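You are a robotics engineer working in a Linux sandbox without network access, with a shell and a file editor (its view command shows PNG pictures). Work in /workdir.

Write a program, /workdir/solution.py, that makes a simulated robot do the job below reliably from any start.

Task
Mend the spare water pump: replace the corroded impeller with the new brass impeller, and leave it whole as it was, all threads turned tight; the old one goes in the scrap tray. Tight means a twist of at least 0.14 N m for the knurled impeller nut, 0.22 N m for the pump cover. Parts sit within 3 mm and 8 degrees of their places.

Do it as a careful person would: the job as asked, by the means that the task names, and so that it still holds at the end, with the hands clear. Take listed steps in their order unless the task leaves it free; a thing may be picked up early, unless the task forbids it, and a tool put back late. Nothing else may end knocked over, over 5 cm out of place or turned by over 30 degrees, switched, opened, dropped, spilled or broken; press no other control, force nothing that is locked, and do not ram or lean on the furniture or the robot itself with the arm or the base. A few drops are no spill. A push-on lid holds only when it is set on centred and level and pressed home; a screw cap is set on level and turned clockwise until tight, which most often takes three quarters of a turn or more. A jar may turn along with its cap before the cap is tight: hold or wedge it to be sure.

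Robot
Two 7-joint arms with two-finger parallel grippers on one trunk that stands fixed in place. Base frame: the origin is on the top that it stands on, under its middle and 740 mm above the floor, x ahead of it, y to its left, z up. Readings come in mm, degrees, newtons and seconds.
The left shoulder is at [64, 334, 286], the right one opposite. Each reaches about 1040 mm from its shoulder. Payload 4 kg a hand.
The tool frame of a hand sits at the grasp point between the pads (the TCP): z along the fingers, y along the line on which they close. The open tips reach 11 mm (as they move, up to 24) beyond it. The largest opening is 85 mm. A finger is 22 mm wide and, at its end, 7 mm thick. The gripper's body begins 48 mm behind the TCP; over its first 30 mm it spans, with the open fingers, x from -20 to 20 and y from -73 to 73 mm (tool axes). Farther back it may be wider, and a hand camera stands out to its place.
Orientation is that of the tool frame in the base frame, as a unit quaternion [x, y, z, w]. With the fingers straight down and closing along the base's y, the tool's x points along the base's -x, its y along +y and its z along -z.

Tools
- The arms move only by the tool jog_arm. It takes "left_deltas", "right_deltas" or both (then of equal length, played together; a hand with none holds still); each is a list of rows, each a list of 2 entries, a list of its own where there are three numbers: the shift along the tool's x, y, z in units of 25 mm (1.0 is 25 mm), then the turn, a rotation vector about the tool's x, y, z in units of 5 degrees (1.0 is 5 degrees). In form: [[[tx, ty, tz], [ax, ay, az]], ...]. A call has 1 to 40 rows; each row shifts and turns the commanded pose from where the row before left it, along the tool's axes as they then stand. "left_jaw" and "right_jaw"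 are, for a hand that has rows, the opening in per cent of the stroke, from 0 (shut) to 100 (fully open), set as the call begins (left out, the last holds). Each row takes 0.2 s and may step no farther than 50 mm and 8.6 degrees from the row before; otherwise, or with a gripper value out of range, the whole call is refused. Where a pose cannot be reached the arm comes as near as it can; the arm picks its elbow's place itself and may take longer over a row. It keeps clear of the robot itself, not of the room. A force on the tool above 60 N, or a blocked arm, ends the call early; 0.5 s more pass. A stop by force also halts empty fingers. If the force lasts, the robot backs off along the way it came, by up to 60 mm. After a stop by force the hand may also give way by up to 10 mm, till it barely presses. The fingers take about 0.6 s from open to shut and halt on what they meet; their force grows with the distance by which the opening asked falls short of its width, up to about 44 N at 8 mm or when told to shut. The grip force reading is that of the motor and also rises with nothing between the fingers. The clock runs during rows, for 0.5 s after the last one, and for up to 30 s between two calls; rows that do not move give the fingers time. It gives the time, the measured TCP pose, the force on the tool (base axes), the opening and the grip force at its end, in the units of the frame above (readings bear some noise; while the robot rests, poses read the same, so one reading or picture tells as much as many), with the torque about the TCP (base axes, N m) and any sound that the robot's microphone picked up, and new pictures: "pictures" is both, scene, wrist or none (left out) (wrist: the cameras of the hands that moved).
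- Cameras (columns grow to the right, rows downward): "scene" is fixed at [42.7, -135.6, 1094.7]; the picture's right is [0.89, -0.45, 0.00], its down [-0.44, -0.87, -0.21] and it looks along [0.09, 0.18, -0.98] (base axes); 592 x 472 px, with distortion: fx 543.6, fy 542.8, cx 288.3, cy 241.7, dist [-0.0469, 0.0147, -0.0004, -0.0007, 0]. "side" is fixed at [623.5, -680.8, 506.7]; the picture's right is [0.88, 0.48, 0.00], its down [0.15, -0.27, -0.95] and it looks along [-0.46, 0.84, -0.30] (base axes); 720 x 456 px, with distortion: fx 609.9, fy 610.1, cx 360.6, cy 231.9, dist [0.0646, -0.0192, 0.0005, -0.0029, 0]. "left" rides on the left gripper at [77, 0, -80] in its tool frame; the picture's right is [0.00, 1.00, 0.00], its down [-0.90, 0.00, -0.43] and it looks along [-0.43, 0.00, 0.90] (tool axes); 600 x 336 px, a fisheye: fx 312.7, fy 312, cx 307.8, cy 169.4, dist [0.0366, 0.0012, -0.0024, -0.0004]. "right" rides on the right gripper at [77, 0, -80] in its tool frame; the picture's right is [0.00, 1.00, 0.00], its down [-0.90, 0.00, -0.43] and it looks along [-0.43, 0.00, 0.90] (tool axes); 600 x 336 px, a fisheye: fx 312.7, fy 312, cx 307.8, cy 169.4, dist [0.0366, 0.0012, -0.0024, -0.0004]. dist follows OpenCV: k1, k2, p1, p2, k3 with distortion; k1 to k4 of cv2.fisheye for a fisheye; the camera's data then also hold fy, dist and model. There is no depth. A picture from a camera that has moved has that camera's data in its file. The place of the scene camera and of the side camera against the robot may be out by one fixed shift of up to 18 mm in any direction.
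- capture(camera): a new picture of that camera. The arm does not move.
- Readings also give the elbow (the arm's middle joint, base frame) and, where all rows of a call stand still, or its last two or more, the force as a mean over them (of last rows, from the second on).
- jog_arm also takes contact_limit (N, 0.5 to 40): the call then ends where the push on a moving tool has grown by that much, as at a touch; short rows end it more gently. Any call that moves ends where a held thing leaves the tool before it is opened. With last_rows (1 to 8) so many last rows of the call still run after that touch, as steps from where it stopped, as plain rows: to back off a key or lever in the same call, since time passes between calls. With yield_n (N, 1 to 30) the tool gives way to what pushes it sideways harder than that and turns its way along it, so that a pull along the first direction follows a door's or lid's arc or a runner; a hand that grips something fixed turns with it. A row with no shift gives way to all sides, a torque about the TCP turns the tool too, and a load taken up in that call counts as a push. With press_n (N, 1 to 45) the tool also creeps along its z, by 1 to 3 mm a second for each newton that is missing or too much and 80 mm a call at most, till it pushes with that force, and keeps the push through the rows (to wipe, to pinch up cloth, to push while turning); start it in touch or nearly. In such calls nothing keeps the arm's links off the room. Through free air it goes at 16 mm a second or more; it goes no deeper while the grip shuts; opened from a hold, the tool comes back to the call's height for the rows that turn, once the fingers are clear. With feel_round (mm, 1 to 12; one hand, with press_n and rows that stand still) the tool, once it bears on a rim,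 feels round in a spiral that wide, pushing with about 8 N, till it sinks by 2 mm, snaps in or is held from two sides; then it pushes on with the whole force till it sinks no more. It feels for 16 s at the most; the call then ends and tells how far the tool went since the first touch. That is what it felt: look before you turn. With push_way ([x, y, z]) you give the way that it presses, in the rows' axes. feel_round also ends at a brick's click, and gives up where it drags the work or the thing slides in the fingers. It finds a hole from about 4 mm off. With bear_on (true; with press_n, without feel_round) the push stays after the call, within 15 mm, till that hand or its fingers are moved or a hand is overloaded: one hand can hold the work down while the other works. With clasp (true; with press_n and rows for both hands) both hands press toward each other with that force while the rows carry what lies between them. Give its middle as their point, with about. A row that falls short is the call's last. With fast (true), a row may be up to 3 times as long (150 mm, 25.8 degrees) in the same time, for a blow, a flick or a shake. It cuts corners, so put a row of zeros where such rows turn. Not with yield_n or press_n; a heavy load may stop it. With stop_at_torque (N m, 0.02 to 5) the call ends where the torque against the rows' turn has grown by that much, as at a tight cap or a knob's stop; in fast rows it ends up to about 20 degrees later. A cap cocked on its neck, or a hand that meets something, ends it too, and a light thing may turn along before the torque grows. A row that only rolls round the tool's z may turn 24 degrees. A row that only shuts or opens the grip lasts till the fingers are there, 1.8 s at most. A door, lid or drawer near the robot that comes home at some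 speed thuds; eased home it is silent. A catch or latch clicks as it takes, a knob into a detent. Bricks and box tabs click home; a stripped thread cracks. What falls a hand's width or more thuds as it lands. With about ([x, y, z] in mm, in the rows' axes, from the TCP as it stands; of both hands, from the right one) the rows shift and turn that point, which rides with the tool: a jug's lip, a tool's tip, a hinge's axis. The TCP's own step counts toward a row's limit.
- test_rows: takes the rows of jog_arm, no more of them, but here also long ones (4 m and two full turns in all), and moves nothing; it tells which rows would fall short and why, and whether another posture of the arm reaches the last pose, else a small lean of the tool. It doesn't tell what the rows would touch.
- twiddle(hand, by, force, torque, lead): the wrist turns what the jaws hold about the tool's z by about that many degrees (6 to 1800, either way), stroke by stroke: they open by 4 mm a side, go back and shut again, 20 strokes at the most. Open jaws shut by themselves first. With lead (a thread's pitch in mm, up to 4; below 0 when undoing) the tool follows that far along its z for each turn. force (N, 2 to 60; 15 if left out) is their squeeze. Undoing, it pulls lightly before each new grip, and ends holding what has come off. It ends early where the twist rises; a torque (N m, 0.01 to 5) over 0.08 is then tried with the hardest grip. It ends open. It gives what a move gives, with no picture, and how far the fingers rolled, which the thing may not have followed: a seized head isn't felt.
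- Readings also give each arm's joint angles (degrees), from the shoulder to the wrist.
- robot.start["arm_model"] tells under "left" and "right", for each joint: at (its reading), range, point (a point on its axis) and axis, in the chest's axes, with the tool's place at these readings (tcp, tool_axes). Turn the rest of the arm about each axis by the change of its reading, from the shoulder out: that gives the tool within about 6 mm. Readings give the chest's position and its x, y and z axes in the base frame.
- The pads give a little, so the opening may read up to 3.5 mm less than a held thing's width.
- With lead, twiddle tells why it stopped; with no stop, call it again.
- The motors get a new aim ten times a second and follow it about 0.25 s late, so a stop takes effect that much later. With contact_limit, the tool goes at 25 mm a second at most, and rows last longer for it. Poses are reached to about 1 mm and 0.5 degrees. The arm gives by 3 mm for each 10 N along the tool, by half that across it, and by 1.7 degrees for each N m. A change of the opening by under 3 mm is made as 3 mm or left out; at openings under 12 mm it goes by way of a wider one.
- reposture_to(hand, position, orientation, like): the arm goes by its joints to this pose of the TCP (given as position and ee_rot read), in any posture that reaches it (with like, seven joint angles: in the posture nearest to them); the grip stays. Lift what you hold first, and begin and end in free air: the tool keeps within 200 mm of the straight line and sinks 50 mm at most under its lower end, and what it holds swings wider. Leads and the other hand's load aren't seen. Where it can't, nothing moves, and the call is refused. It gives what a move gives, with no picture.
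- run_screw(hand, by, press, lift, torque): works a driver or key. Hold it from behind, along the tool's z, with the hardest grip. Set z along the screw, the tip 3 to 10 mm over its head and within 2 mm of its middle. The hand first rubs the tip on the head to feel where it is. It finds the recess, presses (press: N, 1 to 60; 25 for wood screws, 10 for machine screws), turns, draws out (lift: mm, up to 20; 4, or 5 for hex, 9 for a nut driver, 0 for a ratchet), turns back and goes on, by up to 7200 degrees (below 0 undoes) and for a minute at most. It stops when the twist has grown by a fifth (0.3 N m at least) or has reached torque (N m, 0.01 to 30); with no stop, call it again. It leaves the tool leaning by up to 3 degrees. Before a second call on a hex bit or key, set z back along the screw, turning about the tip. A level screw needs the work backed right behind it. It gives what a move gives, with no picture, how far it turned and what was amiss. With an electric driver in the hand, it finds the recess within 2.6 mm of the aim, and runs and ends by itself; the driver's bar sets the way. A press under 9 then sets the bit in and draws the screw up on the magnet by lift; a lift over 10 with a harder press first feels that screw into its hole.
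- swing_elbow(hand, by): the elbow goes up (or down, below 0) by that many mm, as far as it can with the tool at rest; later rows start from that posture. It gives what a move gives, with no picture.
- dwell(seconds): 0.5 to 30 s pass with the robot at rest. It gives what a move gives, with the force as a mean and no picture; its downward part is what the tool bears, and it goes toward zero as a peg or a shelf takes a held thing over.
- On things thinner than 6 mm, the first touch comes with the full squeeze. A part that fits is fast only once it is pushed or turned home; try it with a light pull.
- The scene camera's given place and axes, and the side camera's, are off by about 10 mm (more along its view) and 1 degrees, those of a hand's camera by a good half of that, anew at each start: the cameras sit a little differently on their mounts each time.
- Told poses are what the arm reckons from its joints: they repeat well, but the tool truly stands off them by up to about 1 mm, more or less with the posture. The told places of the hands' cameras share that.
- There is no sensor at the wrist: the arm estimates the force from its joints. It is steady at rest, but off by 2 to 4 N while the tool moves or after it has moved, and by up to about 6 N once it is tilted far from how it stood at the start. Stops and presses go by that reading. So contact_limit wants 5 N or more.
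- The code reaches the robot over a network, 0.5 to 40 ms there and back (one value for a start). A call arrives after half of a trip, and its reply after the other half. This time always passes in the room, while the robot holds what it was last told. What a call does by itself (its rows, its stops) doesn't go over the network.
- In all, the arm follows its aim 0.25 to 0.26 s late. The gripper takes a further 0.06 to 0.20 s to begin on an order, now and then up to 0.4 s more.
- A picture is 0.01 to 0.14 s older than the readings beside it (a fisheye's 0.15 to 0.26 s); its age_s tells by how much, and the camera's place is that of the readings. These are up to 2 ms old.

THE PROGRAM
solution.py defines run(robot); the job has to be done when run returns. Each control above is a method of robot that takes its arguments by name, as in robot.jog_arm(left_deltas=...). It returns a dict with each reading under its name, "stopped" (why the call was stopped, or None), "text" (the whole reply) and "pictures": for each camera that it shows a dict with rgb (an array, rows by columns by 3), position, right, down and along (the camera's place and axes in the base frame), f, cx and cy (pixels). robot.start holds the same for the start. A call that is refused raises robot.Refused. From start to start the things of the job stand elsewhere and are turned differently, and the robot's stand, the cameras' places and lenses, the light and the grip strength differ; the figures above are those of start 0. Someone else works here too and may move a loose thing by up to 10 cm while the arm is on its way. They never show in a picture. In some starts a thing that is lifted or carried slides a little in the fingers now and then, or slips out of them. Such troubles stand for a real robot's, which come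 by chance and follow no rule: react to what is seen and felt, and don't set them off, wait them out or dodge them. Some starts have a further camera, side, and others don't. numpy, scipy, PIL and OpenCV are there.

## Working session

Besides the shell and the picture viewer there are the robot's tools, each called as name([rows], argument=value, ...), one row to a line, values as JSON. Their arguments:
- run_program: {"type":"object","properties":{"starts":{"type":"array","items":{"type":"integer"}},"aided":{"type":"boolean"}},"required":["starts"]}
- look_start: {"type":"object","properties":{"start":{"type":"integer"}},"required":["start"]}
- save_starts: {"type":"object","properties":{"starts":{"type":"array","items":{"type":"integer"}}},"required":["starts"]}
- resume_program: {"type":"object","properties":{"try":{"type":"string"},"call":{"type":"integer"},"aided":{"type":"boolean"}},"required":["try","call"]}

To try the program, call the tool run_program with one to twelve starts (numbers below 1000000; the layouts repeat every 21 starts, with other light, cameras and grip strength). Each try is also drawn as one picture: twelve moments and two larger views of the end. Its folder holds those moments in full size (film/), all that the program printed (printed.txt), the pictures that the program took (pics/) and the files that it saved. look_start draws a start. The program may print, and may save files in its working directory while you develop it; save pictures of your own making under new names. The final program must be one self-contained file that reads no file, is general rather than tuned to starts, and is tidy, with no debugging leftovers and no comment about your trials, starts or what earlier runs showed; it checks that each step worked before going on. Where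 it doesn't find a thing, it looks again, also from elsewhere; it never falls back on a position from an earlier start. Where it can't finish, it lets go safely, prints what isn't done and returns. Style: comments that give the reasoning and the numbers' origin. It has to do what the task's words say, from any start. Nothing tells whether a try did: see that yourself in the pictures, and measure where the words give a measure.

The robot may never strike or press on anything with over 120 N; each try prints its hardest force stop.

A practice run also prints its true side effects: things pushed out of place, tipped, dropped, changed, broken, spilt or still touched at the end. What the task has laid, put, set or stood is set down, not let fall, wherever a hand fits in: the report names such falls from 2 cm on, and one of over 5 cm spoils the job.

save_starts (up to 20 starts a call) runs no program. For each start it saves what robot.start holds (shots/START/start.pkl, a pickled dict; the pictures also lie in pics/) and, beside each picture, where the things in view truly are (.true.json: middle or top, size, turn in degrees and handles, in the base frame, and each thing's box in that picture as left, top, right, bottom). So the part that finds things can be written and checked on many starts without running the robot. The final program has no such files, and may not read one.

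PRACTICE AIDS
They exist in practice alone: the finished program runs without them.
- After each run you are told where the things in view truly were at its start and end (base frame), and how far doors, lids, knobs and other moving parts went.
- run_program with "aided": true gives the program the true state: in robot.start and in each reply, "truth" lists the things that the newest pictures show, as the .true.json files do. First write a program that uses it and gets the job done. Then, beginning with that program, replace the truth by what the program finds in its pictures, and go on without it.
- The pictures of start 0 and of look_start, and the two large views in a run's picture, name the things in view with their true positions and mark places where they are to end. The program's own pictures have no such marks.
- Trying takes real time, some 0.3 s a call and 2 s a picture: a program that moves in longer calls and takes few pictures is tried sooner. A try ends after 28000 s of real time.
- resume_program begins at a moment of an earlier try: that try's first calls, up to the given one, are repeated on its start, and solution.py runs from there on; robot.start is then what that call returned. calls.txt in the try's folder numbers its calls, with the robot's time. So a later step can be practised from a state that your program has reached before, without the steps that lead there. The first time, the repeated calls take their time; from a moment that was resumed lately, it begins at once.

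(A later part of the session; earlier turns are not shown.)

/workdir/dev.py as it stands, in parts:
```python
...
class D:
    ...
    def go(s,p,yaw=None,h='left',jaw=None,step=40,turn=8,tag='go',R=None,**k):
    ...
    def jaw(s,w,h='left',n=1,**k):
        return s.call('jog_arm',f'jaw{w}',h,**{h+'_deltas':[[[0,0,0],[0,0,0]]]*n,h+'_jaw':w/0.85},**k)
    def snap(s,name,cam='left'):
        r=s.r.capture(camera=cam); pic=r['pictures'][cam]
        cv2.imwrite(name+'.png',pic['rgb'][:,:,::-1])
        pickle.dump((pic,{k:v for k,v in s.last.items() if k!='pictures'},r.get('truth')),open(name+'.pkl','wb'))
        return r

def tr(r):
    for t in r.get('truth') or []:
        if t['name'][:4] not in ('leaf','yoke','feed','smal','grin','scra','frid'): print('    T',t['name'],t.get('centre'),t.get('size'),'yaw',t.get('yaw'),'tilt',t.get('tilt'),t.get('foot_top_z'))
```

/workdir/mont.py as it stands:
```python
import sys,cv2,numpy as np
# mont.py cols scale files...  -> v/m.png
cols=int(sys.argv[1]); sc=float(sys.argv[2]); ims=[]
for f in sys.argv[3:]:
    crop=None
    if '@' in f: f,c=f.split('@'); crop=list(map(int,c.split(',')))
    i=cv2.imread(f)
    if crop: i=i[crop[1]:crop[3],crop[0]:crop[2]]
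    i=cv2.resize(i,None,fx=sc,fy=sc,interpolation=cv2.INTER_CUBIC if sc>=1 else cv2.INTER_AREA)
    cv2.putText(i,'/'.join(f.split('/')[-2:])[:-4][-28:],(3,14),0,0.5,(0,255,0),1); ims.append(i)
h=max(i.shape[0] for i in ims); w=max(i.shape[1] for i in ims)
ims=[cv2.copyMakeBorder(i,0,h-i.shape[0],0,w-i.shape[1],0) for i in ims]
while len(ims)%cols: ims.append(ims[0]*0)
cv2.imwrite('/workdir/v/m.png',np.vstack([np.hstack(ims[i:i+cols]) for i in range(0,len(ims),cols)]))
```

resume_program(try="002_start0", call=21, aided=true)

```text
start 0: the program ran to its end; ended at 92 s after 21 calls; force stops 0; side effects: wp cover is still touched; picture: runs/004_start0/film.png
truly, at the start (base frame, mm): new brass impeller middle [262.0, -32.0, 12.0], turned 66.0 degrees; pump cover middle [150.0, -130.0, 169.0], turned 90.0 degrees; scrap tray top [130.0, 60.0, 4.0], turned 0.0 degrees
truly, at the end (base frame, mm): new brass impeller middle [262.0, -32.0, 12.0], turned 66.0 degrees; diffuser ring middle [150.0, -130.0, 155.0], turned 90.0 degrees; knurled impeller nut middle [150.0, -130.0, 159.0], turned 90.0 degrees; pump cover middle [260.0, -190.0, 243.0], turned 0.0 degrees; corroded impeller middle [150.0, -130.0, 140.0], turned 90.0 degrees; scrap tray top [130.0, 60.0, 4.0], turned 0.0 degrees; scrap tray middle [130.0, 60.0, 11.0], turned 90.0 degrees
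 0.09] w=70.4 g=0.1 q7=-134.0 stop=
[go] t=79.5 p=[ 150.1 -130.7  192.1] yaw=-90.0 tilt=0.34 F=[-0.7, 1.5, 0.2] T=[-0.33, 0.09, 0.08] w=70.4 g=0.2 q7=-26.3 stop=
[jaw0] t=81.0 p=[ 149.7 -130.8  192.3] yaw=-90.0 tilt=0.36 F=[0.3, -0.3, -0.2] T=[-0.05, 0.38, -0.04] w=56.0 g=43.5 q7=-25.8 stop=
[go] t=82.7 p=[ 150.9 -130.   192.5] yaw=0.8 tilt=0.41 F=[3.1, 5.1, 1.4] T=[-0.5, 0.38, -0.06] w=56.0 g=44.1 q7=-78.3 stop=
[go] t=84.4 p=[ 149.9 -129.5  193.7] yaw=90.5 tilt=0.11 F=[-0.3, 6.5, -1.0] T=[-0.39, 0.11, 0.2] w=56.0 g=43.3 q7=-134.5 stop=
    T new brass impeller [262.0, -32.0, 12.0] [52.0, 52.0, 24.0] yaw 66.0 tilt 0 [0.0, 24.0]
    T pump cover [150.0, -131.0, 174.0] [94.0, 94.0, 58.0] yaw 90.0 tilt 0 [144.0, 203.0]
[go] t=86.0 p=[ 149.6 -130.3  197.9] yaw=90.2 tilt=0.26 F=[0.2, 2.0, -3.0] T=[-0.33, 0.27, 0.23] w=56.0 g=43.6 q7=-134.5 stop=
    T new brass impeller [262.0, -32.0, 12.0] [52.0, 52.0, 24.0] yaw 66.0 tilt 0 [0.0, 24.0]
    T pump cover [150.0, -131.0, 178.0] [94.0, 94.0, 58.0] yaw 90.0 tilt 1 [148.0, 208.0]
    T new brass impeller [262.0, -32.0, 12.0] [52.0, 52.0, 24.0] yaw 66.0 tilt 0 [0.0, 24.0]
    T pump cover [150.0, -131.0, 178.0] [94.0, 94.0, 58.0] yaw 90.0 tilt 1 [148.0, 208.0]
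[go] t=89.2 p=[ 150.4 -129.5  263.2] yaw=90.2 tilt=0.26 F=[-0.6, 1.9, -3.2] T=[-0.29, 0.03, 0.07] w=56.0 g=43.7 q7=-138.5 stop=
    T new brass impeller [262.0, -32.0, 12.0] [52.0, 52.0, 24.0] yaw 66.0 tilt 0 [0.0, 24.0]
    T diffuser ring [150.0, -130.0, 155.0] [70.0, 70.0, 30.0] yaw 90.0 tilt 0 [140.0, 170.0]
    T pump cover [151.0, -131.0, 243.0] [94.0, 94.0, 58.0] yaw 90.0 tilt 1 [214.0, 273.0]
    T new brass impeller [262.0, -32.0, 12.0] [52.0, 52.0, 24.0] yaw 66.0 tilt 0 [0.0, 24.0]
    T diffuser ring [150.0, -130.0, 155.0] [70.0, 70.0, 30.0] yaw 90.0 tilt 0 [140.0, 170.0]
    T knurled impeller nut [150.0, -130.0, 159.0] [22.0, 22.0, 14.0] yaw 90.0 tilt 0 [152.0, 166.0]
    T pump cover [151.0, -131.0, 243.0] [94.0, 94.0, 58.0] yaw 90.0 tilt 1 [214.0, 273.0]
[go] t=92.2 p=[ 260.6 -189.6  262.7] yaw=0.3 tilt=0.00 F=[-0.5, 1.4, -1.1] T=[-0.24, 0.0, 0.11] w=56.0 g=43.3 q7=-51.8 stop=
    T new brass impeller [262.0, -32.0, 12.0] [52.0, 52.0, 24.0] yaw 66.0 tilt 0 [0.0, 24.0]
    T diffuser ring [150.0, -130.0, 155.0] [70.0, 70.0, 30.0] yaw 90.0 tilt 0 [140.0, 170.0]
    T knurled impeller nut [150.0, -130.0, 159.0] [22.0, 22.0, 14.0] yaw 90.0 tilt 0 [152.0, 166.0]
    T pump cover [260.0, -190.0, 243.0] [94.0, 94.0, 58.0] yaw 0.0 tilt 1 [213.0, 273.0]
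```

```bash
cd /workdir; R=$(ls -d runs/*|tail -1); cat $R/printed.txt | grep -v "new brass"| cut -c1-230
```

```text
[go] t=68.4 p=[ 150.4 -130.2  191.2] yaw=-90.2 tilt=0.16 F=[0.3, 0.4, -1.0] T=[0.02, 0.03, 0.02] w=70.4 g=0.2 q7=-21.4 stop=
[jaw0] t=70.0 p=[ 149.8 -129.9  191.4] yaw=-90.2 tilt=0.11 F=[-0.4, 1.3, -0.4] T=[-0.13, 0.04, 0.13] w=56.0 g=43.2 q7=-21.3 stop=
[go] t=71.8 p=[ 150.  -129.7  191.9] yaw=0.2 tilt=0.23 F=[1.5, 3.8, 1.0] T=[-0.74, 0.05, 0.07] w=56.0 g=43.6 q7=-74.4 stop=
[go] t=73.6 p=[ 149.8 -129.7  192.4] yaw=90.0 tilt=0.11 F=[2.5, 2.0, -1.4] T=[-0.21, 0.12, 0.08] w=56.0 g=43.8 q7=-134.1 stop=
    T pump cover [150.0, -130.0, 172.0] [94.0, 94.0, 58.0] yaw -90.0 tilt 0 [143.0, 201.0]
[go] t=75.1 p=[ 149.8 -129.7  192.5] yaw=89.9 tilt=0.11 F=[-1.0, 2.2, -1.4] T=[-0.24, -0.41, 0.0] w=56.0 g=43.4 q7=-134.1 stop=stopped in row 5 (left hand): the force on the tool changed by as much as was asked; the c
[go] t=75.8 p=[ 149.9 -129.7  192.4] yaw=89.9 tilt=0.11 F=[-1.2, 1.1, 0.2] T=[-0.07, -0.16, 0.05] w=56.0 g=43.6 q7=-134.1 stop=
[jaw70] t=76.8 p=[ 150.4 -130.3  191.4] yaw=89.9 tilt=0.11 F=[-0.9, 2.1, 0.4] T=[-0.37, -0.07, 0.09] w=70.4 g=0.1 q7=-134.0 stop=
[go] t=79.5 p=[ 150.1 -130.7  192.1] yaw=-90.0 tilt=0.34 F=[-0.7, 1.5, 0.2] T=[-0.33, 0.09, 0.08] w=70.4 g=0.2 q7=-26.3 stop=
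[jaw0] t=81.0 p=[ 149.7 -130.8  192.3] yaw=-90.0 tilt=0.36 F=[0.3, -0.3, -0.2] T=[-0.05, 0.38, -0.04] w=56.0 g=43.5 q7=-25.8 stop=
[go] t=82.7 p=[ 150.9 -130.   192.5] yaw=0.8 tilt=0.41 F=[3.1, 5.1, 1.4] T=[-0.5, 0.38, -0.06] w=56.0 g=44.1 q7=-78.3 stop=
[go] t=84.4 p=[ 149.9 -129.5  193.7] yaw=90.5 tilt=0.11 F=[-0.3, 6.5, -1.0] T=[-0.39, 0.11, 0.2] w=56.0 g=43.3 q7=-134.5 stop=
    T pump cover [150.0, -131.0, 174.0] [94.0, 94.0, 58.0] yaw 90.0 tilt 0 [144.0, 203.0]
[go] t=86.0 p=[ 149.6 -130.3  197.9] yaw=90.2 tilt=0.26 F=[0.2, 2.0, -3.0] T=[-0.33, 0.27, 0.23] w=56.0 g=43.6 q7=-134.5 stop=
    T pump cover [150.0, -131.0, 178.0] [94.0, 94.0, 58.0] yaw 90.0 tilt 1 [148.0, 208.0]
    T pump cover [150.0, -131.0, 178.0] [94.0, 94.0, 58.0] yaw 90.0 tilt 1 [148.0, 208.0]
[go] t=89.2 p=[ 150.4 -129.5  263.2] yaw=90.2 tilt=0.26 F=[-0.6, 1.9, -3.2] T=[-0.29, 0.03, 0.07] w=56.0 g=43.7 q7=-138.5 stop=
    T diffuser ring [150.0, -130.0, 155.0] [70.0, 70.0, 30.0] yaw 90.0 tilt 0 [140.0, 170.0]
    T pump cover [151.0, -131.0, 243.0] [94.0, 94.0, 58.0] yaw 90.0 tilt 1 [214.0, 273.0]
    T diffuser ring [150.0, -130.0, 155.0] [70.0, 70.0, 30.0] yaw 90.0 tilt 0 [140.0, 170.0]
    T knurled impeller nut [150.0, -130.0, 159.0] [22.0, 22.0, 14.0] yaw 90.0 tilt 0 [152.0, 166.0]
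    T pump cover [151.0, -131.0, 243.0] [94.0, 94.0, 58.0] yaw 90.0 tilt 1 [214.0, 273.0]
[go] t=92.2 p=[ 260.6 -189.6  262.7] yaw=0.3 tilt=0.00 F=[-0.5, 1.4, -1.1] T=[-0.24, 0.0, 0.11] w=56.0 g=43.3 q7=-51.8 stop=
    T diffuser ring [150.0, -130.0, 155.0] [70.0, 70.0, 30.0] yaw 90.0 tilt 0 [140.0, 170.0]
    T knurled impeller nut [150.0, -130.0, 159.0] [22.0, 22.0, 14.0] yaw 90.0 tilt 0 [152.0, 166.0]
    T pump cover [260.0, -190.0, 243.0] [94.0, 94.0, 58.0] yaw 0.0 tilt 1 [213.0, 273.0]
```

```bash
cd /workdir; cat > solution.py <<'E'
import sys,os; sys.path.insert(0,'/workdir')
from dev import *
def run(robot):
    d=D(robot)
    C=np.array([150,-130,0.])
    d.go([262,-255,263],45)
    d.snap('h0')
    d.go([262,-255,60],45); d.snap('h1')
    d.go([262,-255,40],step=2,contact_limit=6)
    d.jaw(85); d.go([262,-255,150]); tr(d.snap('h2'))
    d.go([262,-255,260]); 
    d.go(C+[0,0,250],0); tr(d.snap('d0'))
    d.go(C+[0,0,200],0); d.snap('d1')
    d.go(C+[-50,0,200],0); d.snap('d2')
    d.go(C+[0,0,200],-90); d.snap('d3')
    d.go(C+[0,0,175],-90,step=5,contact_limit=8); d.snap('d4')
    d.jaw(0); d.snap('d5')
    d.go(C+[0,0,185],step=2,contact_limit=10)
    d.go(C+[0,0,230],step=10,contact_limit=10); tr(d.snap('d6')); d.snap('s0','side')
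E
```

```text
(no output)
```

resume_program(try="004_start0", call=42, aided=true)

```text
start 0: the program ran to its end; ended at 114 s after 25 calls; force stops 0; side effects: wp cover on the floor; picture: runs/005_start0/film.png
truly, at the start (base frame, mm): new brass impeller middle [262.0, -32.0, 12.0], turned 66.0 degrees; pump cover middle [150.0, -130.0, 169.0], turned 90.0 degrees; scrap tray top [130.0, 60.0, 4.0], turned 0.0 degrees
truly, at the end (base frame, mm): new brass impeller middle [262.0, -32.0, 12.0], turned 66.0 degrees; diffuser ring middle [150.0, -130.0, 155.0], turned 90.0 degrees; knurled impeller nut middle [150.0, -130.0, 159.0], turned 90.0 degrees; pump cover middle [1289.0, -344.0, -711.0], turned 179.0 degrees; scrap tray top [130.0, 60.0, 4.0], turned 0.0 degrees; scrap tray middle [130.0, 60.0, 11.0], turned 90.0 degrees; yoke middle [145.0, 236.0, 19.0], turned 90.0 degrees
peller [262.0, -32.0, 12.0] [52.0, 52.0, 24.0] yaw 66.0 tilt 0 [0.0, 24.0]
    T diffuser ring [150.0, -130.0, 155.0] [70.0, 70.0, 30.0] yaw 90.0 tilt 0 [140.0, 170.0]
    T knurled impeller nut [150.0, -130.0, 159.0] [22.0, 22.0, 14.0] yaw 90.0 tilt 0 [152.0, 166.0]
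    T pump cover [1308.0, -327.0, -703.0] [94.0, 94.0, 58.0] yaw -134.0 tilt 10 [-742.0, -665.0]
[go] t=101.9 p=[ 261.3 -249.5  277.6] yaw=41.0 tilt=0.00 F=[0.7, 1.5, -0.2] T=[-0.15, 0.17, -0.03] w=85.1 g=0.0 q7=-113.9 stop=
     > left hand out of reach, approached as far as the arm can: row 1 (row 1: the arm would meet the other arm; short by 37.0 mm and 0.0 degrees)
[go] t=103.8 p=[ 157.6 -116.8  267.2] yaw=-4.0 tilt=0.00 F=[-0.2, -2.0, 0.4] T=[0.23, 0.05, 0.21] w=85.1 g=0.0 q7=-80.4 stop=
    T new brass impeller [262.0, -32.0, 12.0] [52.0, 52.0, 24.0] yaw 66.0 tilt 0 [0.0, 24.0]
    T diffuser ring [150.0, -130.0, 155.0] [70.0, 70.0, 30.0] yaw 90.0 tilt 0 [140.0, 170.0]
    T knurled impeller nut [150.0, -130.0, 159.0] [22.0, 22.0, 14.0] yaw 90.0 tilt 0 [152.0, 166.0]
    T pump cover [1289.0, -344.0, -711.0] [94.0, 94.0, 58.0] yaw 179.0 tilt 0 [-740.0, -682.0]
[go] t=104.7 p=[ 158.4 -116.5  217.5] yaw=-4.0 tilt=0.16 F=[0.5, 1.9, 0.2] T=[-0.06, 0.06, 0.16] w=85.1 g=0.1 q7=-81.4 stop=
[go] t=105.7 p=[ 107.8 -113.5  217.2] yaw=-4.0 tilt=0.23 F=[1.1, 0.9, 0.4] T=[-0.13, 0.23, 0.16] w=85.1 g=0.0 q7=-87.9 stop=
[go] t=108.6 p=[ 157.7 -117.   217.3] yaw=-93.9 tilt=0.11 F=[0.3, 0.8, -1.4] T=[-0.18, 0.2, 0.1] w=85.1 g=0.1 q7=-2.7 stop=
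[go] t=110.2 p=[ 158.3 -116.8  192.1] yaw=-93.8 tilt=0.00 F=[0.3, 1.0, 0.6] T=[-0.35, 0.37, -0.07] w=85.1 g=0.1 q7=-3.8 stop=
[jaw0] t=111.6 p=[ 158.  -117.5  193.8] yaw=-93.9 tilt=0.11 F=[0.1, 1.9, 3.4] T=[-0.19, 0.38, -0.11] w=0.0 g=34.0 q7=-3.6 stop=
[go] t=112.4 p=[ 157.8 -116.9  197.1] yaw=-93.9 tilt=0.11 F=[-0.9, 1.4, -1.7] T=[-0.31, 0.06, -0.04] w=0.0 g=34.1 q7=-3.4 stop=stopped in row 3 (left hand): the held thing left the tool; the commanded pose is now the 
[go] t=114.3 p=[ 150.1 -130.3  229.7] yaw=-94.0 tilt=0.11 F=[0.5, 1.6, -0.7] T=[-0.31, 0.08, 0.07] w=0.0 g=33.4 q7=-3.1 stop=
    T new brass impeller [262.0, -32.0, 12.0] [52.0, 52.0, 24.0] yaw 66.0 tilt 0 [0.0, 24.0]
    T diffuser ring [150.0, -130.0, 155.0] [70.0, 70.0, 30.0] yaw 90.0 tilt 0 [140.0, 170.0]
    T knurled impeller nut [150.0, -130.0, 159.0] [22.0, 22.0, 14.0] yaw 90.0 tilt 0 [152.0, 166.0]
    T pump cover [1289.0, -344.0, -711.0] [94.0, 94.0, 58.0] yaw 179.0 tilt 0 [-740.0, -682.0]
```

```bash
cd /workdir; R=$(ls -d runs/*|tail -1); tail -3 runs/004_start0/calls.txt; head -c 1800 $R/printed.txt; python3 mont.py 2 1.2 $R/h2.png $R/d1.png $R/d2.png $R/d3.png $R/d5.png $R/d6.png
```

```text
40 89.2 s capture
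41 92.2 s jog_arm
42 92.2 s capture
[go] t=94.0 p=[ 262.2 -249.8  263.1] yaw=41.2 tilt=0.11 F=[0.4, 0.4, -2.6] T=[-0.15, 0.0, 0.06] w=56.0 g=42.9 q7=-95.4 stop=
     > left hand out of reach, approached as far as the arm can: row 6 (row 6: the arm would meet the other arm; short by 6.0 mm and 4.0 degrees)
[go] t=94.7 p=[ 260.8 -249.8  252.5] yaw=41.0 tilt=0.11 F=[-0.9, 2.1, -1.8] T=[-0.33, -0.06, -0.04] w=56.0 g=43.3 q7=-94.9 stop=
     > left hand out of reach, approached as far as the arm can: row 1 (row 1: the arm would meet the other arm; short by 23.0 mm and 0.0 degrees)
[go] t=99.2 p=[ 261.3 -249.5  237.5] yaw=41.1 tilt=0.00 F=[0.7, 1.3, -1.8] T=[-0.25, 0.27, 0.02] w=56.0 g=43.7 q7=-114.2 stop=
[jaw85] t=100.3 p=[ 261.3 -249.5  237.6] yaw=41.1 tilt=0.00 F=[-0.3, -0.4, 0.5] T=[0.04, 0.07, -0.02] w=85.1 g=0.1 q7=-114.2 stop=
     > heard: thud
[go] t=101.2 p=[ 261.3 -249.6  277.4] yaw=41.0 tilt=0.00 F=[0.6, 1.5, -0.1] T=[-0.15, 0.17, -0.02] w=85.1 g=0.1 q7=-113.9 stop=
     > left hand out of reach, approached as far as the arm can: row 2 (row 2: the arm would meet the other arm; short by 34.0 mm and 0.0 degrees)
     > heard: thud
    T new brass impeller [262.0, -32.0, 12.0] [52.0, 52.0, 24.0] yaw 66.0 tilt 0 [0.0, 24.0]
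    T diffuser ring [150.0, -130.0, 155.0] [70.0, 70.0, 30.0] yaw 90.0 tilt 0 [140.0, 170.0]
    T knurled impeller nut [150.0, -130.0, 159.0] [22.0, 22.0, 14.0] yaw 90.0 tilt 0 [152.0, 166.0]
    T pump cover [1308.0, -327.0, -703.0] [94.0, 94.0, 58.0] yaw -134.0 tilt 10 [-742.0, -665.0]
[go] t=101.9 p=[ 261.3 -249.5  277.6] yaw=41.0 tilt=0.00 F=[0.7, 1.5, -0.2] T=[-0.15, 0.17, -0.03] w=85.1 g=0.0 q7=-113.9 stop=
     > left hand out of reach, approached as far as the arm can: row 1 (row 1: the arm would meet the other arm; short by 37.0 mm and 0.0 degrees)
[go] t=103.8 p=[ 157.6 -
```

View /workdir/v/m.png

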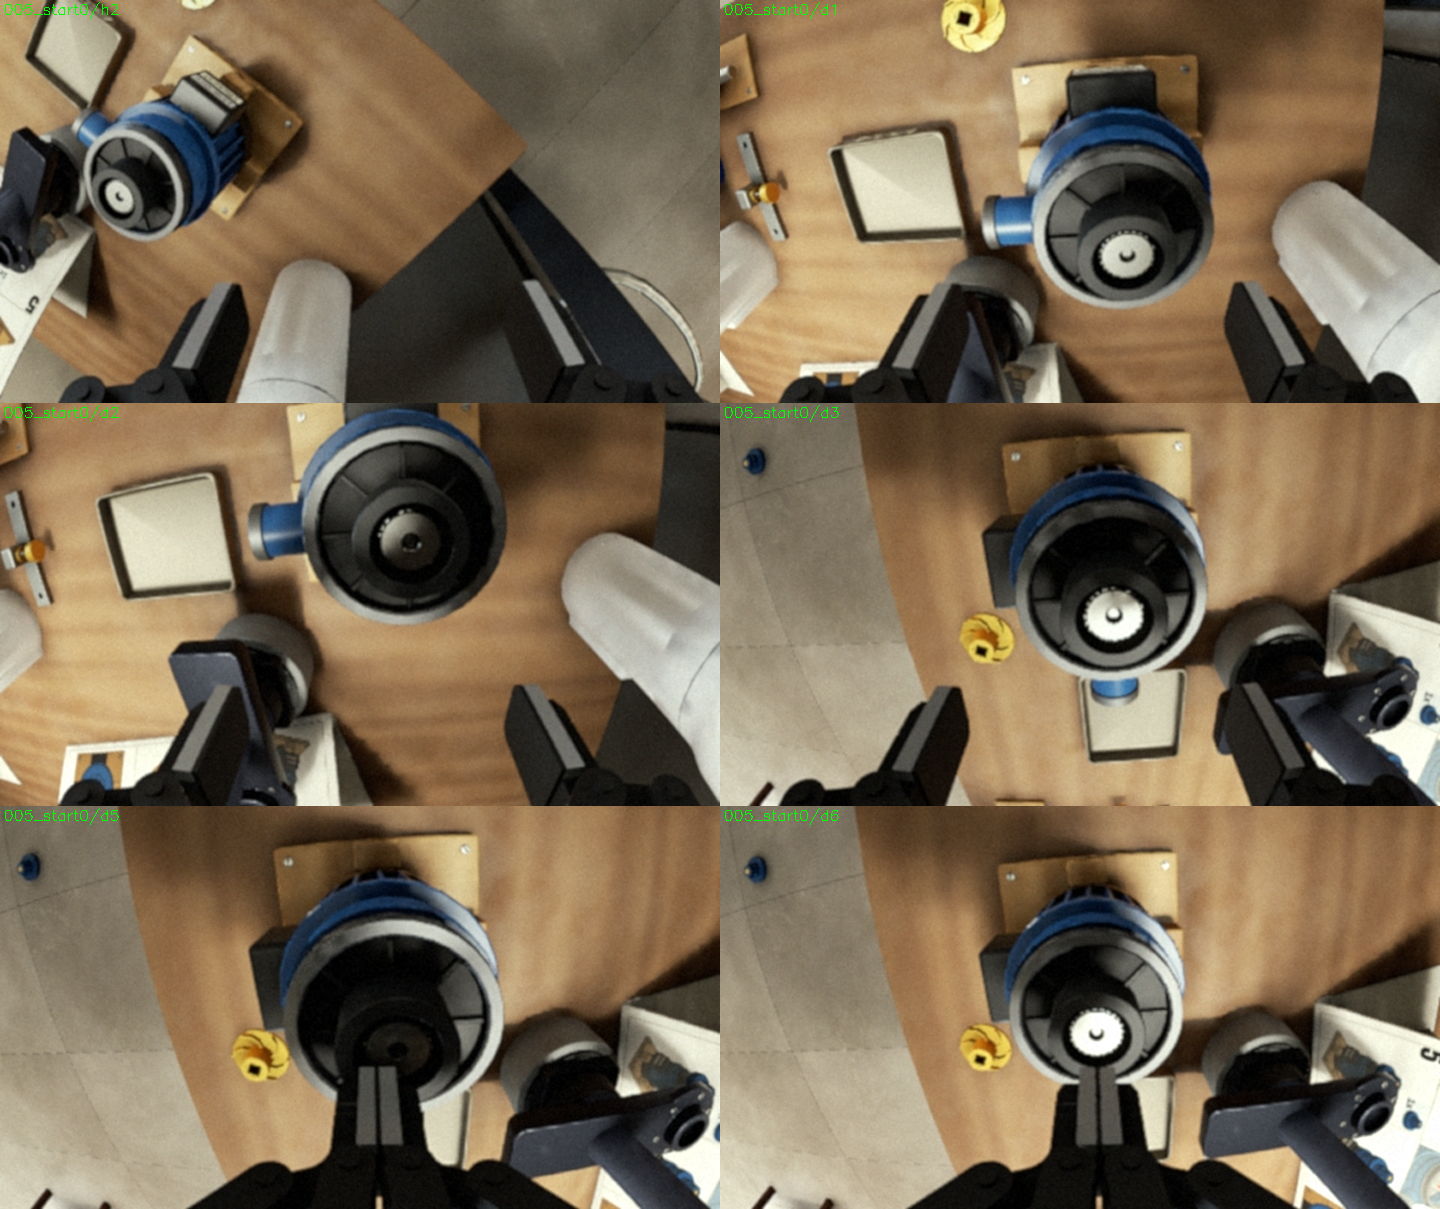

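```bash
cd /workdir
python3 mont.py 3 0.75 shots/{0,5,7,8,17,19,2,6,9}/pics/000_side.png
```

```text
(no output)
```

View /workdir/v/m.png

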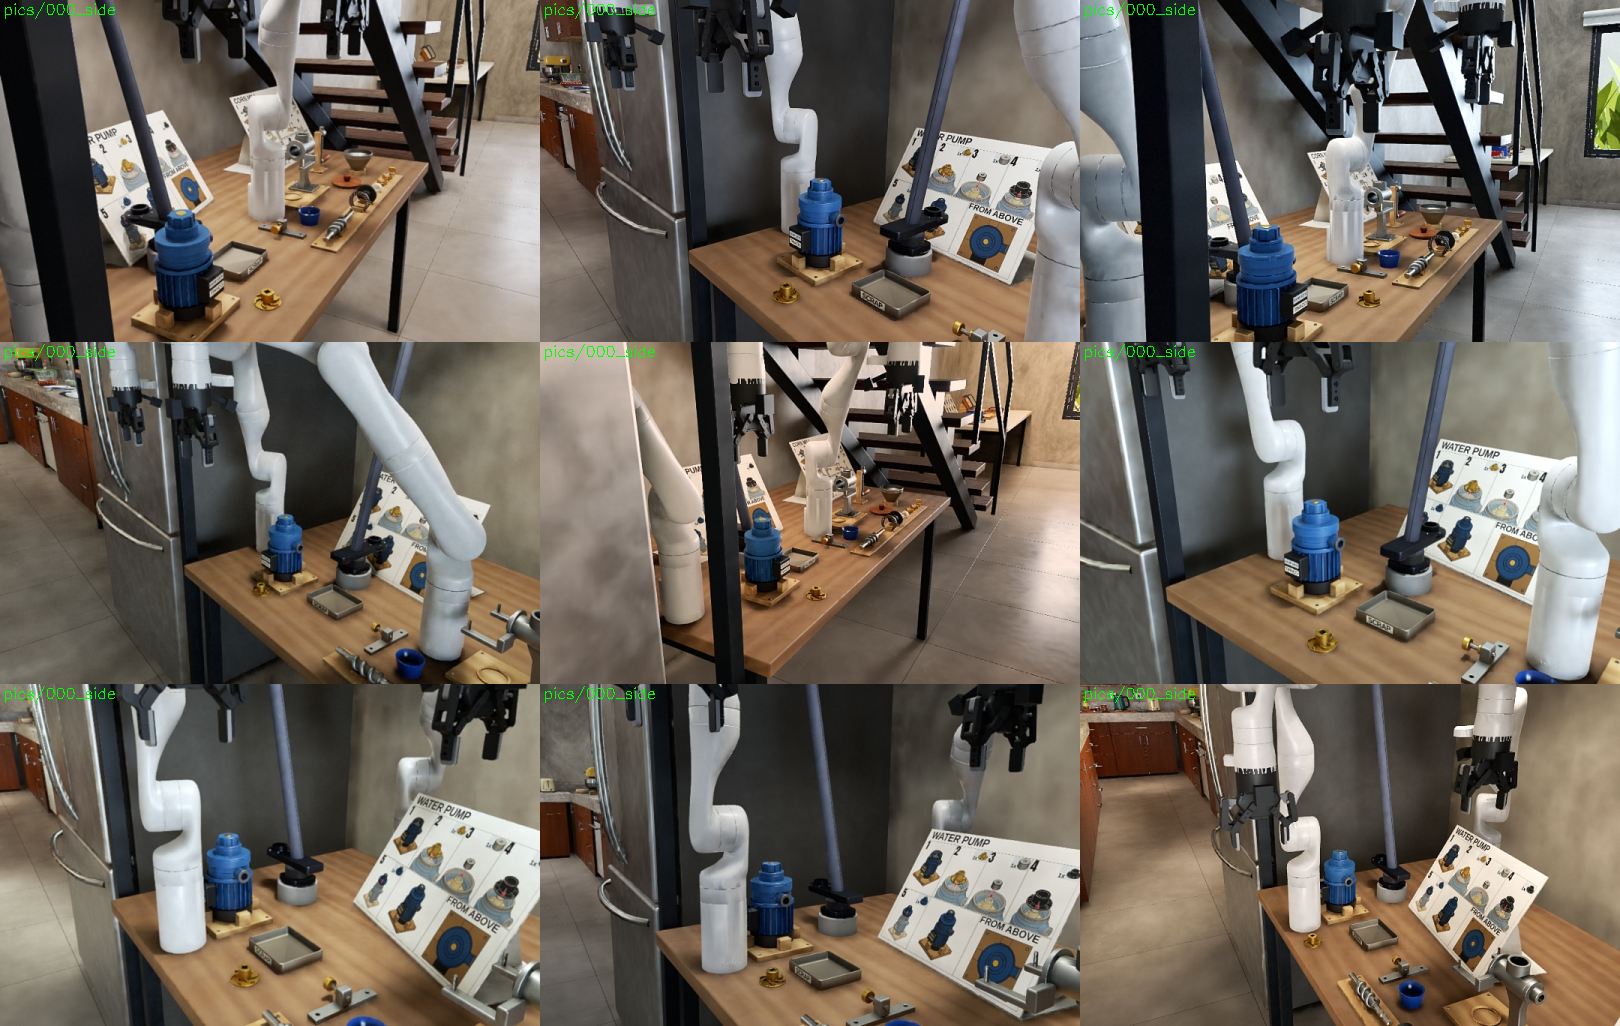

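```bash
cd /workdir; cat >> dev.py <<'E'

class Cam:
    def __init__(s,pic):
        s.p=np.array(pic['position'],float); R=np.column_stack([pic['right'],pic['down'],pic['along']])
        u,_,v=np.linalg.svd(R); s.R=u@v
        s.f=np.array([pic['f'],pic.get('fy',pic['f'])]); s.c=np.array([pic['cx'],pic['cy']]); s.d=np.array(pic.get('dist',[0]*5),float); s.fish=pic.get('model')=='fisheye'
        s.rgb=pic.get('rgb')
    def proj(s,P):
        q=(np.asarray(P,float)-s.p)@s.R; d=s.d
        if s.fish:
            r=np.hypot(q[...,0],q[...,1])+1e-9; t=np.arctan2(r,q[...,2]); t2=t*t
            xy=q[...,:2]*(t*(1+t2*(d[0]+t2*(d[1]+t2*(d[2]+t2*d[3]))))/r)[...,None]
        else:
            x,y=q[...,0]/q[...,2],q[...,1]/q[...,2]; r2=x*x+y*y; k=1+r2*(d[0]+r2*(d[1]+r2*d[4]))
            xy=np.stack([x*k+2*d[2]*x*y+d[3]*(r2+2*x*x),y*k+d[2]*(r2+2*y*y)+2*d[3]*x*y],-1)
        return xy*s.f+s.c
    def ray(s,uv):
        uv=np.asarray(uv,float); K=np.array([[s.f[0],0,s.c[0]],[0,s.f[1],s.c[1]],[0,0,1]])
        pts=uv.reshape(-1,1,2)
        n=(cv2.fisheye.undistortPoints(pts,K,s.d[:4]) if s.fish else cv2.undistortPoints(pts,K,s.d)).reshape(-1,2)
        v=np.c_[n,np.ones(len(n))]@s.R.T; v/=np.linalg.norm(v,axis=1,keepdims=True)
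        return v.reshape(uv.shape[:-1]+(3,))
    def at(s,uv,z):
        v=s.ray(uv); return s.p+v*((z-s.p[2])/v[...,2])[...,None]
    def ortho(s,c,z,half,res):
        g=np.arange(-half,half+1e-6,res); X,Y=np.meshgrid(c[0]+g,c[1]-g)
        uv=s.proj(np.stack([X,Y,np.full_like(X,z)],-1)).astype('f4')
        return cv2.remap(s.rgb,uv[...,0],uv[...,1],cv2.INTER_CUBIC)
def st(n): return pickle.load(open(f'/workdir/shots/{n}/start.pkl','rb'))
def fk(m,q):
    R=np.eye(3); t=np.zeros(3); pts=[]
    for a,p,ax,qi in zip(m['at'],m['point'],m['axis'],q):
        p=np.array(p); pts.append(R@p+t)
        Ri=Rot.from_rotvec(np.radians(qi-a)*np.array(ax)/np.linalg.norm(ax)).as_matrix()
        t=t+R@(p-Ri@p); R=R@Ri
    return np.array(pts+[R@np.array(m['tcp'])+t])+[0,0,285.8], R@np.array(m['tool_axes']).T
E
cat > /tmp/t.py <<'E'
import sys; sys.path.insert(0,'/workdir')
from dev import *
A=[];b=[]
for n,u in ((0,90),(17,241),(19,97),(5,210)):
    c=Cam(st(n)['pictures']['side']); v=c.ray([u,228]); nn=np.array([-v[1],v[0]]); nn/=np.linalg.norm(nn); A.append(nn); b.append(nn@c.p[:2])
x=np.linalg.lstsq(np.array(A),np.array(b),rcond=None)[0]; print(x,np.array(A)@x-b)
ims=[]
for n in (13,0,6,3):
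    c=Cam(st(n)['pictures']['scene']); o=c.ortho((150,-100),0,500,1.5)[:,:,::-1].copy()
    for k in range(-300,700,100):
        px=int((k+350)/1.5); cv2.line(o,(px,0),(px,700),(0,255,0),1); cv2.putText(o,str(k),(px,12),0,.4,(0,0,255))
    for k in range(-600,500,100):
        py=int((400-k)/1.5); cv2.line(o,(0,py),(700,py),(0,255,0),1); cv2.putText(o,str(k),(0,py),0,.4,(0,0,255))
    ims.append(o)
cv2.imwrite('/workdir/v/m.png',np.hstack([ims[0],ims[2]]))
for n in range(20):
    s=st(n); print(n,s['right_position'],s['right_elbow'],s['right_joint angles'],'| L',s['left_joint angles'])
E
python3 /tmp/t.py
```

```text
[ 315.53 -463.64] [ 10.34 -10.53 -26.93  24.87]
0 [304.4, -222.4, 473.5] [56.9, -399.1, 701.0] [81.7, -10.0, 45.9, 81.8, 7.4, 105.0, 145.6] | L [45.5, 19.0, 2.8, 54.3, -1.0, 106.7, 136.8]
1 [276.4, -255.4, 448.6] [35.0, -444.9, 690.1] [74.7, -16.8, 36.7, 91.1, 10.2, 102.3, 142.9] | L [33.3, 32.4, -16.9, 45.5, 9.2, 103.1, 134.4]
2 [353.1, -413.1, 432.4] [50.9, -333.1, 706.9] [-16.5, -1.1, -0.3, 84.6, 0.0, 96.4, -163.9] | L [36.2, 34.8, -15.9, 42.8, 9.2, 103.3, 132.8]
3 [431.5, -492.9, 373.8] [168.0, -321.1, 692.1] [8.7, 14.3, 43.6, 81.0, -9.8, 88.5, -145.6] | L [57.3, 27.2, 9.1, 62.3, -4.1, 90.6, 130.8]
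4 [385.4, -543.6, 394.7] [145.9, -339.1, 698.0] [-1.5, 11.3, 41.0, 80.1, -7.4, 91.3, -138.2] | L [43.7, 38.4, -0.6, 29.1, 0.4, 112.6, 136.0]
5 [443.7, -443.4, 394.2] [179.0, -274.0, 686.1] [29.3, 17.4, 65.2, 78.8, -15.8, 93.5, -146.2] | L [25.8, 24.1, -14.6, 57.4, 6.0, 99.0, 141.7]
6 [353.4, -493.3, 450.7] [87.0, -335.0, 706.0] [2.4, 3.2, 34.8, 77.4, -1.9, 100.0, -148.1] | L [35.5, 34.3, -16.1, 41.7, 9.2, 104.7, 133.5]
7 [382.7, -255.2, 373.4] [185.9, -498.0, 650.2] [124.1, -30.8, 73.6, 93.3, 29.6, 95.4, 130.0] | L [23.8, 23.0, -15.8, 58.3, 6.2, 99.5, 142.7]
8 [432.2, -489.8, 389.3] [230.0, -252.0, 663.1] [28.1, 25.5, 83.0, 78.9, -25.5, 97.0, -129.2] | L [39.9, 36.5, -8.3, 32.3, 5.3, 111.4, 135.3]
9 [357.6, -514.9, 384.7] [97.0, -340.1, 704.9] [-5.5, 4.7, 29.6, 87.8, -2.3, 88.1, -144.9] | L [43.4, 38.2, -1.2, 28.9, 0.8, 112.8, 136.1]
10 [340.2, -309.9, 406.8] [60.1, -450.1, 689.0] [85.9, -17.3, 60.4, 93.9, 15.0, 94.7, 154.5] | L [42.7, 19.9, -2.3, 50.8, 0.8, 109.3, 135.5]
11 [329.6, -181.4, 457.6] [61.9, -335.1, 706.8] [32.5, -0.2, 3.8, 79.1, 0.0, 101.1, 151.4] | L [26.5, 11.7, -15.2, 85.1, 3.1, 83.4, 138.1]
12 [307.5, -216.7, 441.5] [44.1, -381.9, 703.0] [66.1, -7.8, 34.8, 87.7, 4.5, 98.6, 149.2] | L [33.6, 27.9, -7.7, 52.8, 3.6, 99.6, 140.0]
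13 [285.5, -244.5, 479.9] [33.1, -408.9, 697.9] [66.5, -12.0, 33.4, 83.2, 6.8, 106.6, 148.5] | L [40.0, 11.6, 1.3, 71.9, -0.3, 96.5, 141.3]
14 [289.2, -240.5, 447.2] [54.0, -440.0, 692.0] [83.2, -15.8, 43.1, 89.8, 10.8, 101.5, 140.9] | L [18.8, 22.2, -20.7, 71.8, 7.7, 87.4, 141.5]
15 [346.5, -302.6, 405.7] [130.0, -522.9, 653.1] [107.6, -30.0, 61.4, 93.3, 26.5, 100.8, 135.6] | L [40.7, 17.4, -3.2, 58.3, 0.9, 104.4, 136.3]
16 [407.0, -438.1, 429.7] [142.0, -274.9, 695.0] [39.6, 12.6, 74.6, 78.1, -12.3, 98.3, -147.2] | L [49.9, 25.3, 4.2, 43.3, -1.9, 111.5, 133.1]
17 [241.8, -288.0, 399.8] [21.8, -509.1, 665.2] [76.0, -26.2, 32.9, 104.4, 14.0, 97.8, 136.1] | L [41.7, 32.2, 4.5, 39.3, -2.5, 108.6, 141.3]
18 [335.1, -426.9, 454.8] [43.0, -328.1, 705.9] [-23.5, -2.2, -3.8, 81.6, 0.1, 100.7, -160.0] | L [50.3, 25.7, 4.4, 43.1, -2.0, 111.3, 132.9]
19 [335.0, -315.1, 409.7] [60.1, -463.1, 685.0] [86.2, -19.2, 58.8, 94.0, 16.4, 95.9, 152.9] | L [37.6, 12.0, -2.3, 72.0, 0.5, 96.0, 140.2]
```

View /workdir/v/m.png

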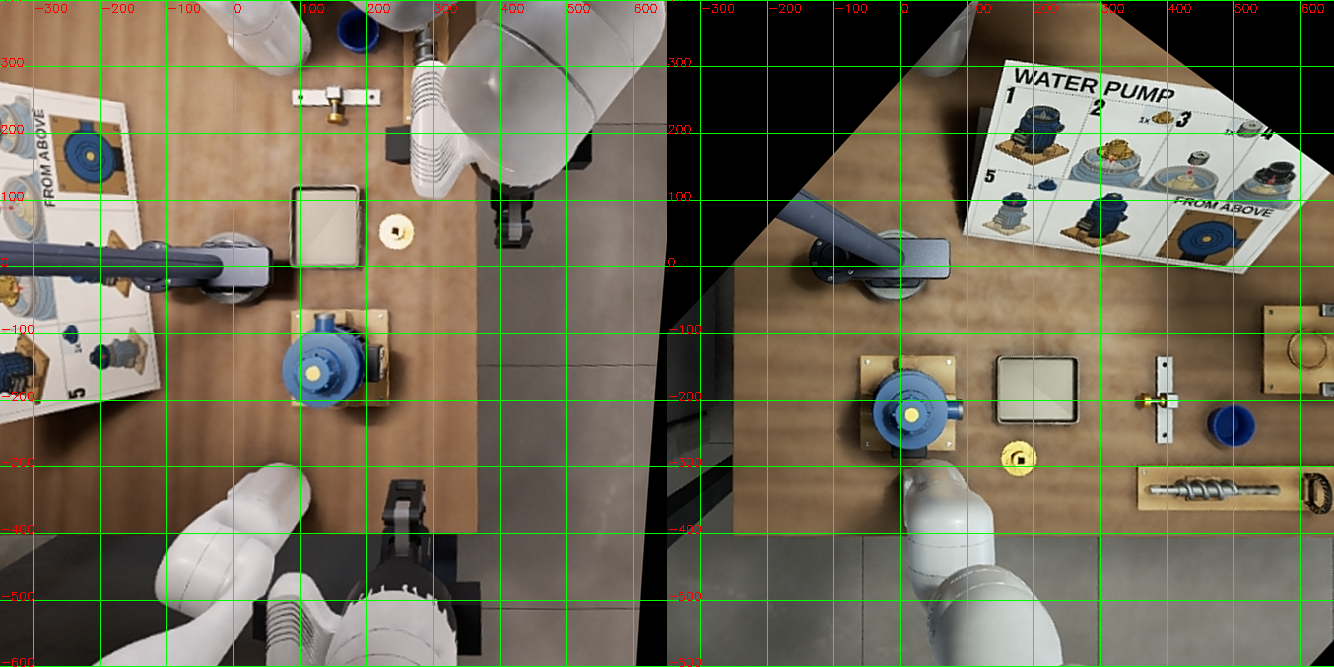

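```bash
cd /workdir; cat > solution.py <<'E'
import sys,os; sys.path.insert(0,'/workdir')
from dev import *
def look(az,el):
    # camera axis toward azimuth/elevation; tool x is up-ish
    e=np.radians(el+25.5); a=np.radians(az)
    z=np.array([np.cos(a)*np.cos(e),np.sin(a)*np.cos(e),np.sin(e)]); y=np.array([np.sin(a),-np.cos(a),0]); 
    return np.column_stack([np.cross(y,z),y,z])
def run(robot):
    d=D(robot)
    d.go([420,100,460],-70)
    d.go([520,100,520],R=look(-110,-20)); d.snap('e0')
    d.go([700,50,600],R=look(-130,-10)); d.snap('e1')
    d.go([250,100,600],R=look(-90,-10)); d.snap('e2')
    d.go([700,250,600],R=look(-60,-40))
    d.go([700,250,600],R=look(60,-40))
    d.go([700,300,700],R=look(120,0)); d.snap('e3')
E
```

```text
(no output)
```

run_program(starts=[0])

```text
start 0: the program ran to its end; ended at 24 s after 11 calls; force stops 0; side effects: none; picture: runs/006_start0/film.png
truly, at the start (base frame, mm): new brass impeller middle [262.0, -32.0, 12.0], turned 66.0 degrees; pump cover middle [150.0, -130.0, 169.0], turned 90.0 degrees; scrap tray top [130.0, 60.0, 4.0], turned 0.0 degrees
truly, at the end (base frame, mm): new brass impeller middle [262.0, -32.0, 12.0], turned 66.0 degrees; pump cover middle [150.0, -130.0, 169.0], turned 90.0 degrees; scrap tray top [130.0, 60.0, 4.0], turned 0.0 degrees
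[go] t=3.4 p=[420.3 100.4 459.6] yaw=-69.9 tilt=0.26 F=[0.2, -0.9, -0.6] T=[0.11, 0.11, 0.16] w=85.1 g=0.0 q7=43.7 stop=
[go] t=6.5 p=[520.3 100.6 520. ] yaw=73.0 tilt=95.54 F=[-8.1, -3.1, 5.9] T=[0.37, 0.16, 1.06] w=85.1 g=0.0 q7=111.0 stop=
[go] t=8.8 p=[610.5  75.5 560.9] yaw=58.6 tilt=100.71 F=[-6.5, -5.9, 4.9] T=[0.27, 0.34, 0.69] w=85.1 g=0.1 q7=67.8 stop=
     > left hand out of reach, approached as far as the arm can: row 4 (row 4: joint 4, 6 at its end (1 is at the shoulder); short by 33.0 mm and 4.0 degrees)
[go] t=13.0 p=[214.4  50.  544.6] yaw=106.5 tilt=101.42 F=[-6.1, -2.5, 3.0] T=[-0.08, 0.68, 1.25] w=85.1 g=0.0 q7=132.2 stop=
     > left hand out of reach, approached as far as the arm can: row 11 (row 11: joint 4, 6 at its end (1 is at the shoulder); short by 18.0 mm and 2.0 degrees)
[go] t=16.1 p=[649.7 238.  575.4] yaw=-68.6 tilt=73.08 F=[-5.3, 0.8, 2.4] T=[-0.19, 0.15, 0.89] w=85.1 g=0.1 q7=91.0 stop=
[go] t=22.5 p=[649.2 238.5 574.5] yaw=65.8 tilt=80.50 F=[0.5, -2.0, 0.3] T=[0.24, -0.1, 0.3] w=85.1 g=0.1 q7=-49.3 stop=
[go] t=23.9 p=[646.2 250.4 603.7] yaw=-24.5 tilt=90.92 F=[1.3, -4.0, 0.9] T=[0.26, 0.02, 0.3] w=85.1 g=0.0 q7=-57.0 stop=
     > left hand out of reach, approached as far as the arm can: row 3 (row 3: joint 4 at its end (1 is at the shoulder); short by 6.0 mm and 4.0 degrees)
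```

```bash
cd /workdir; R=$(ls -d runs/*|tail -1); python3 mont.py 2 1.3 $R/e0.png $R/e1.png $R/e2.png $R/e3.png
```

```text
(no output)
```

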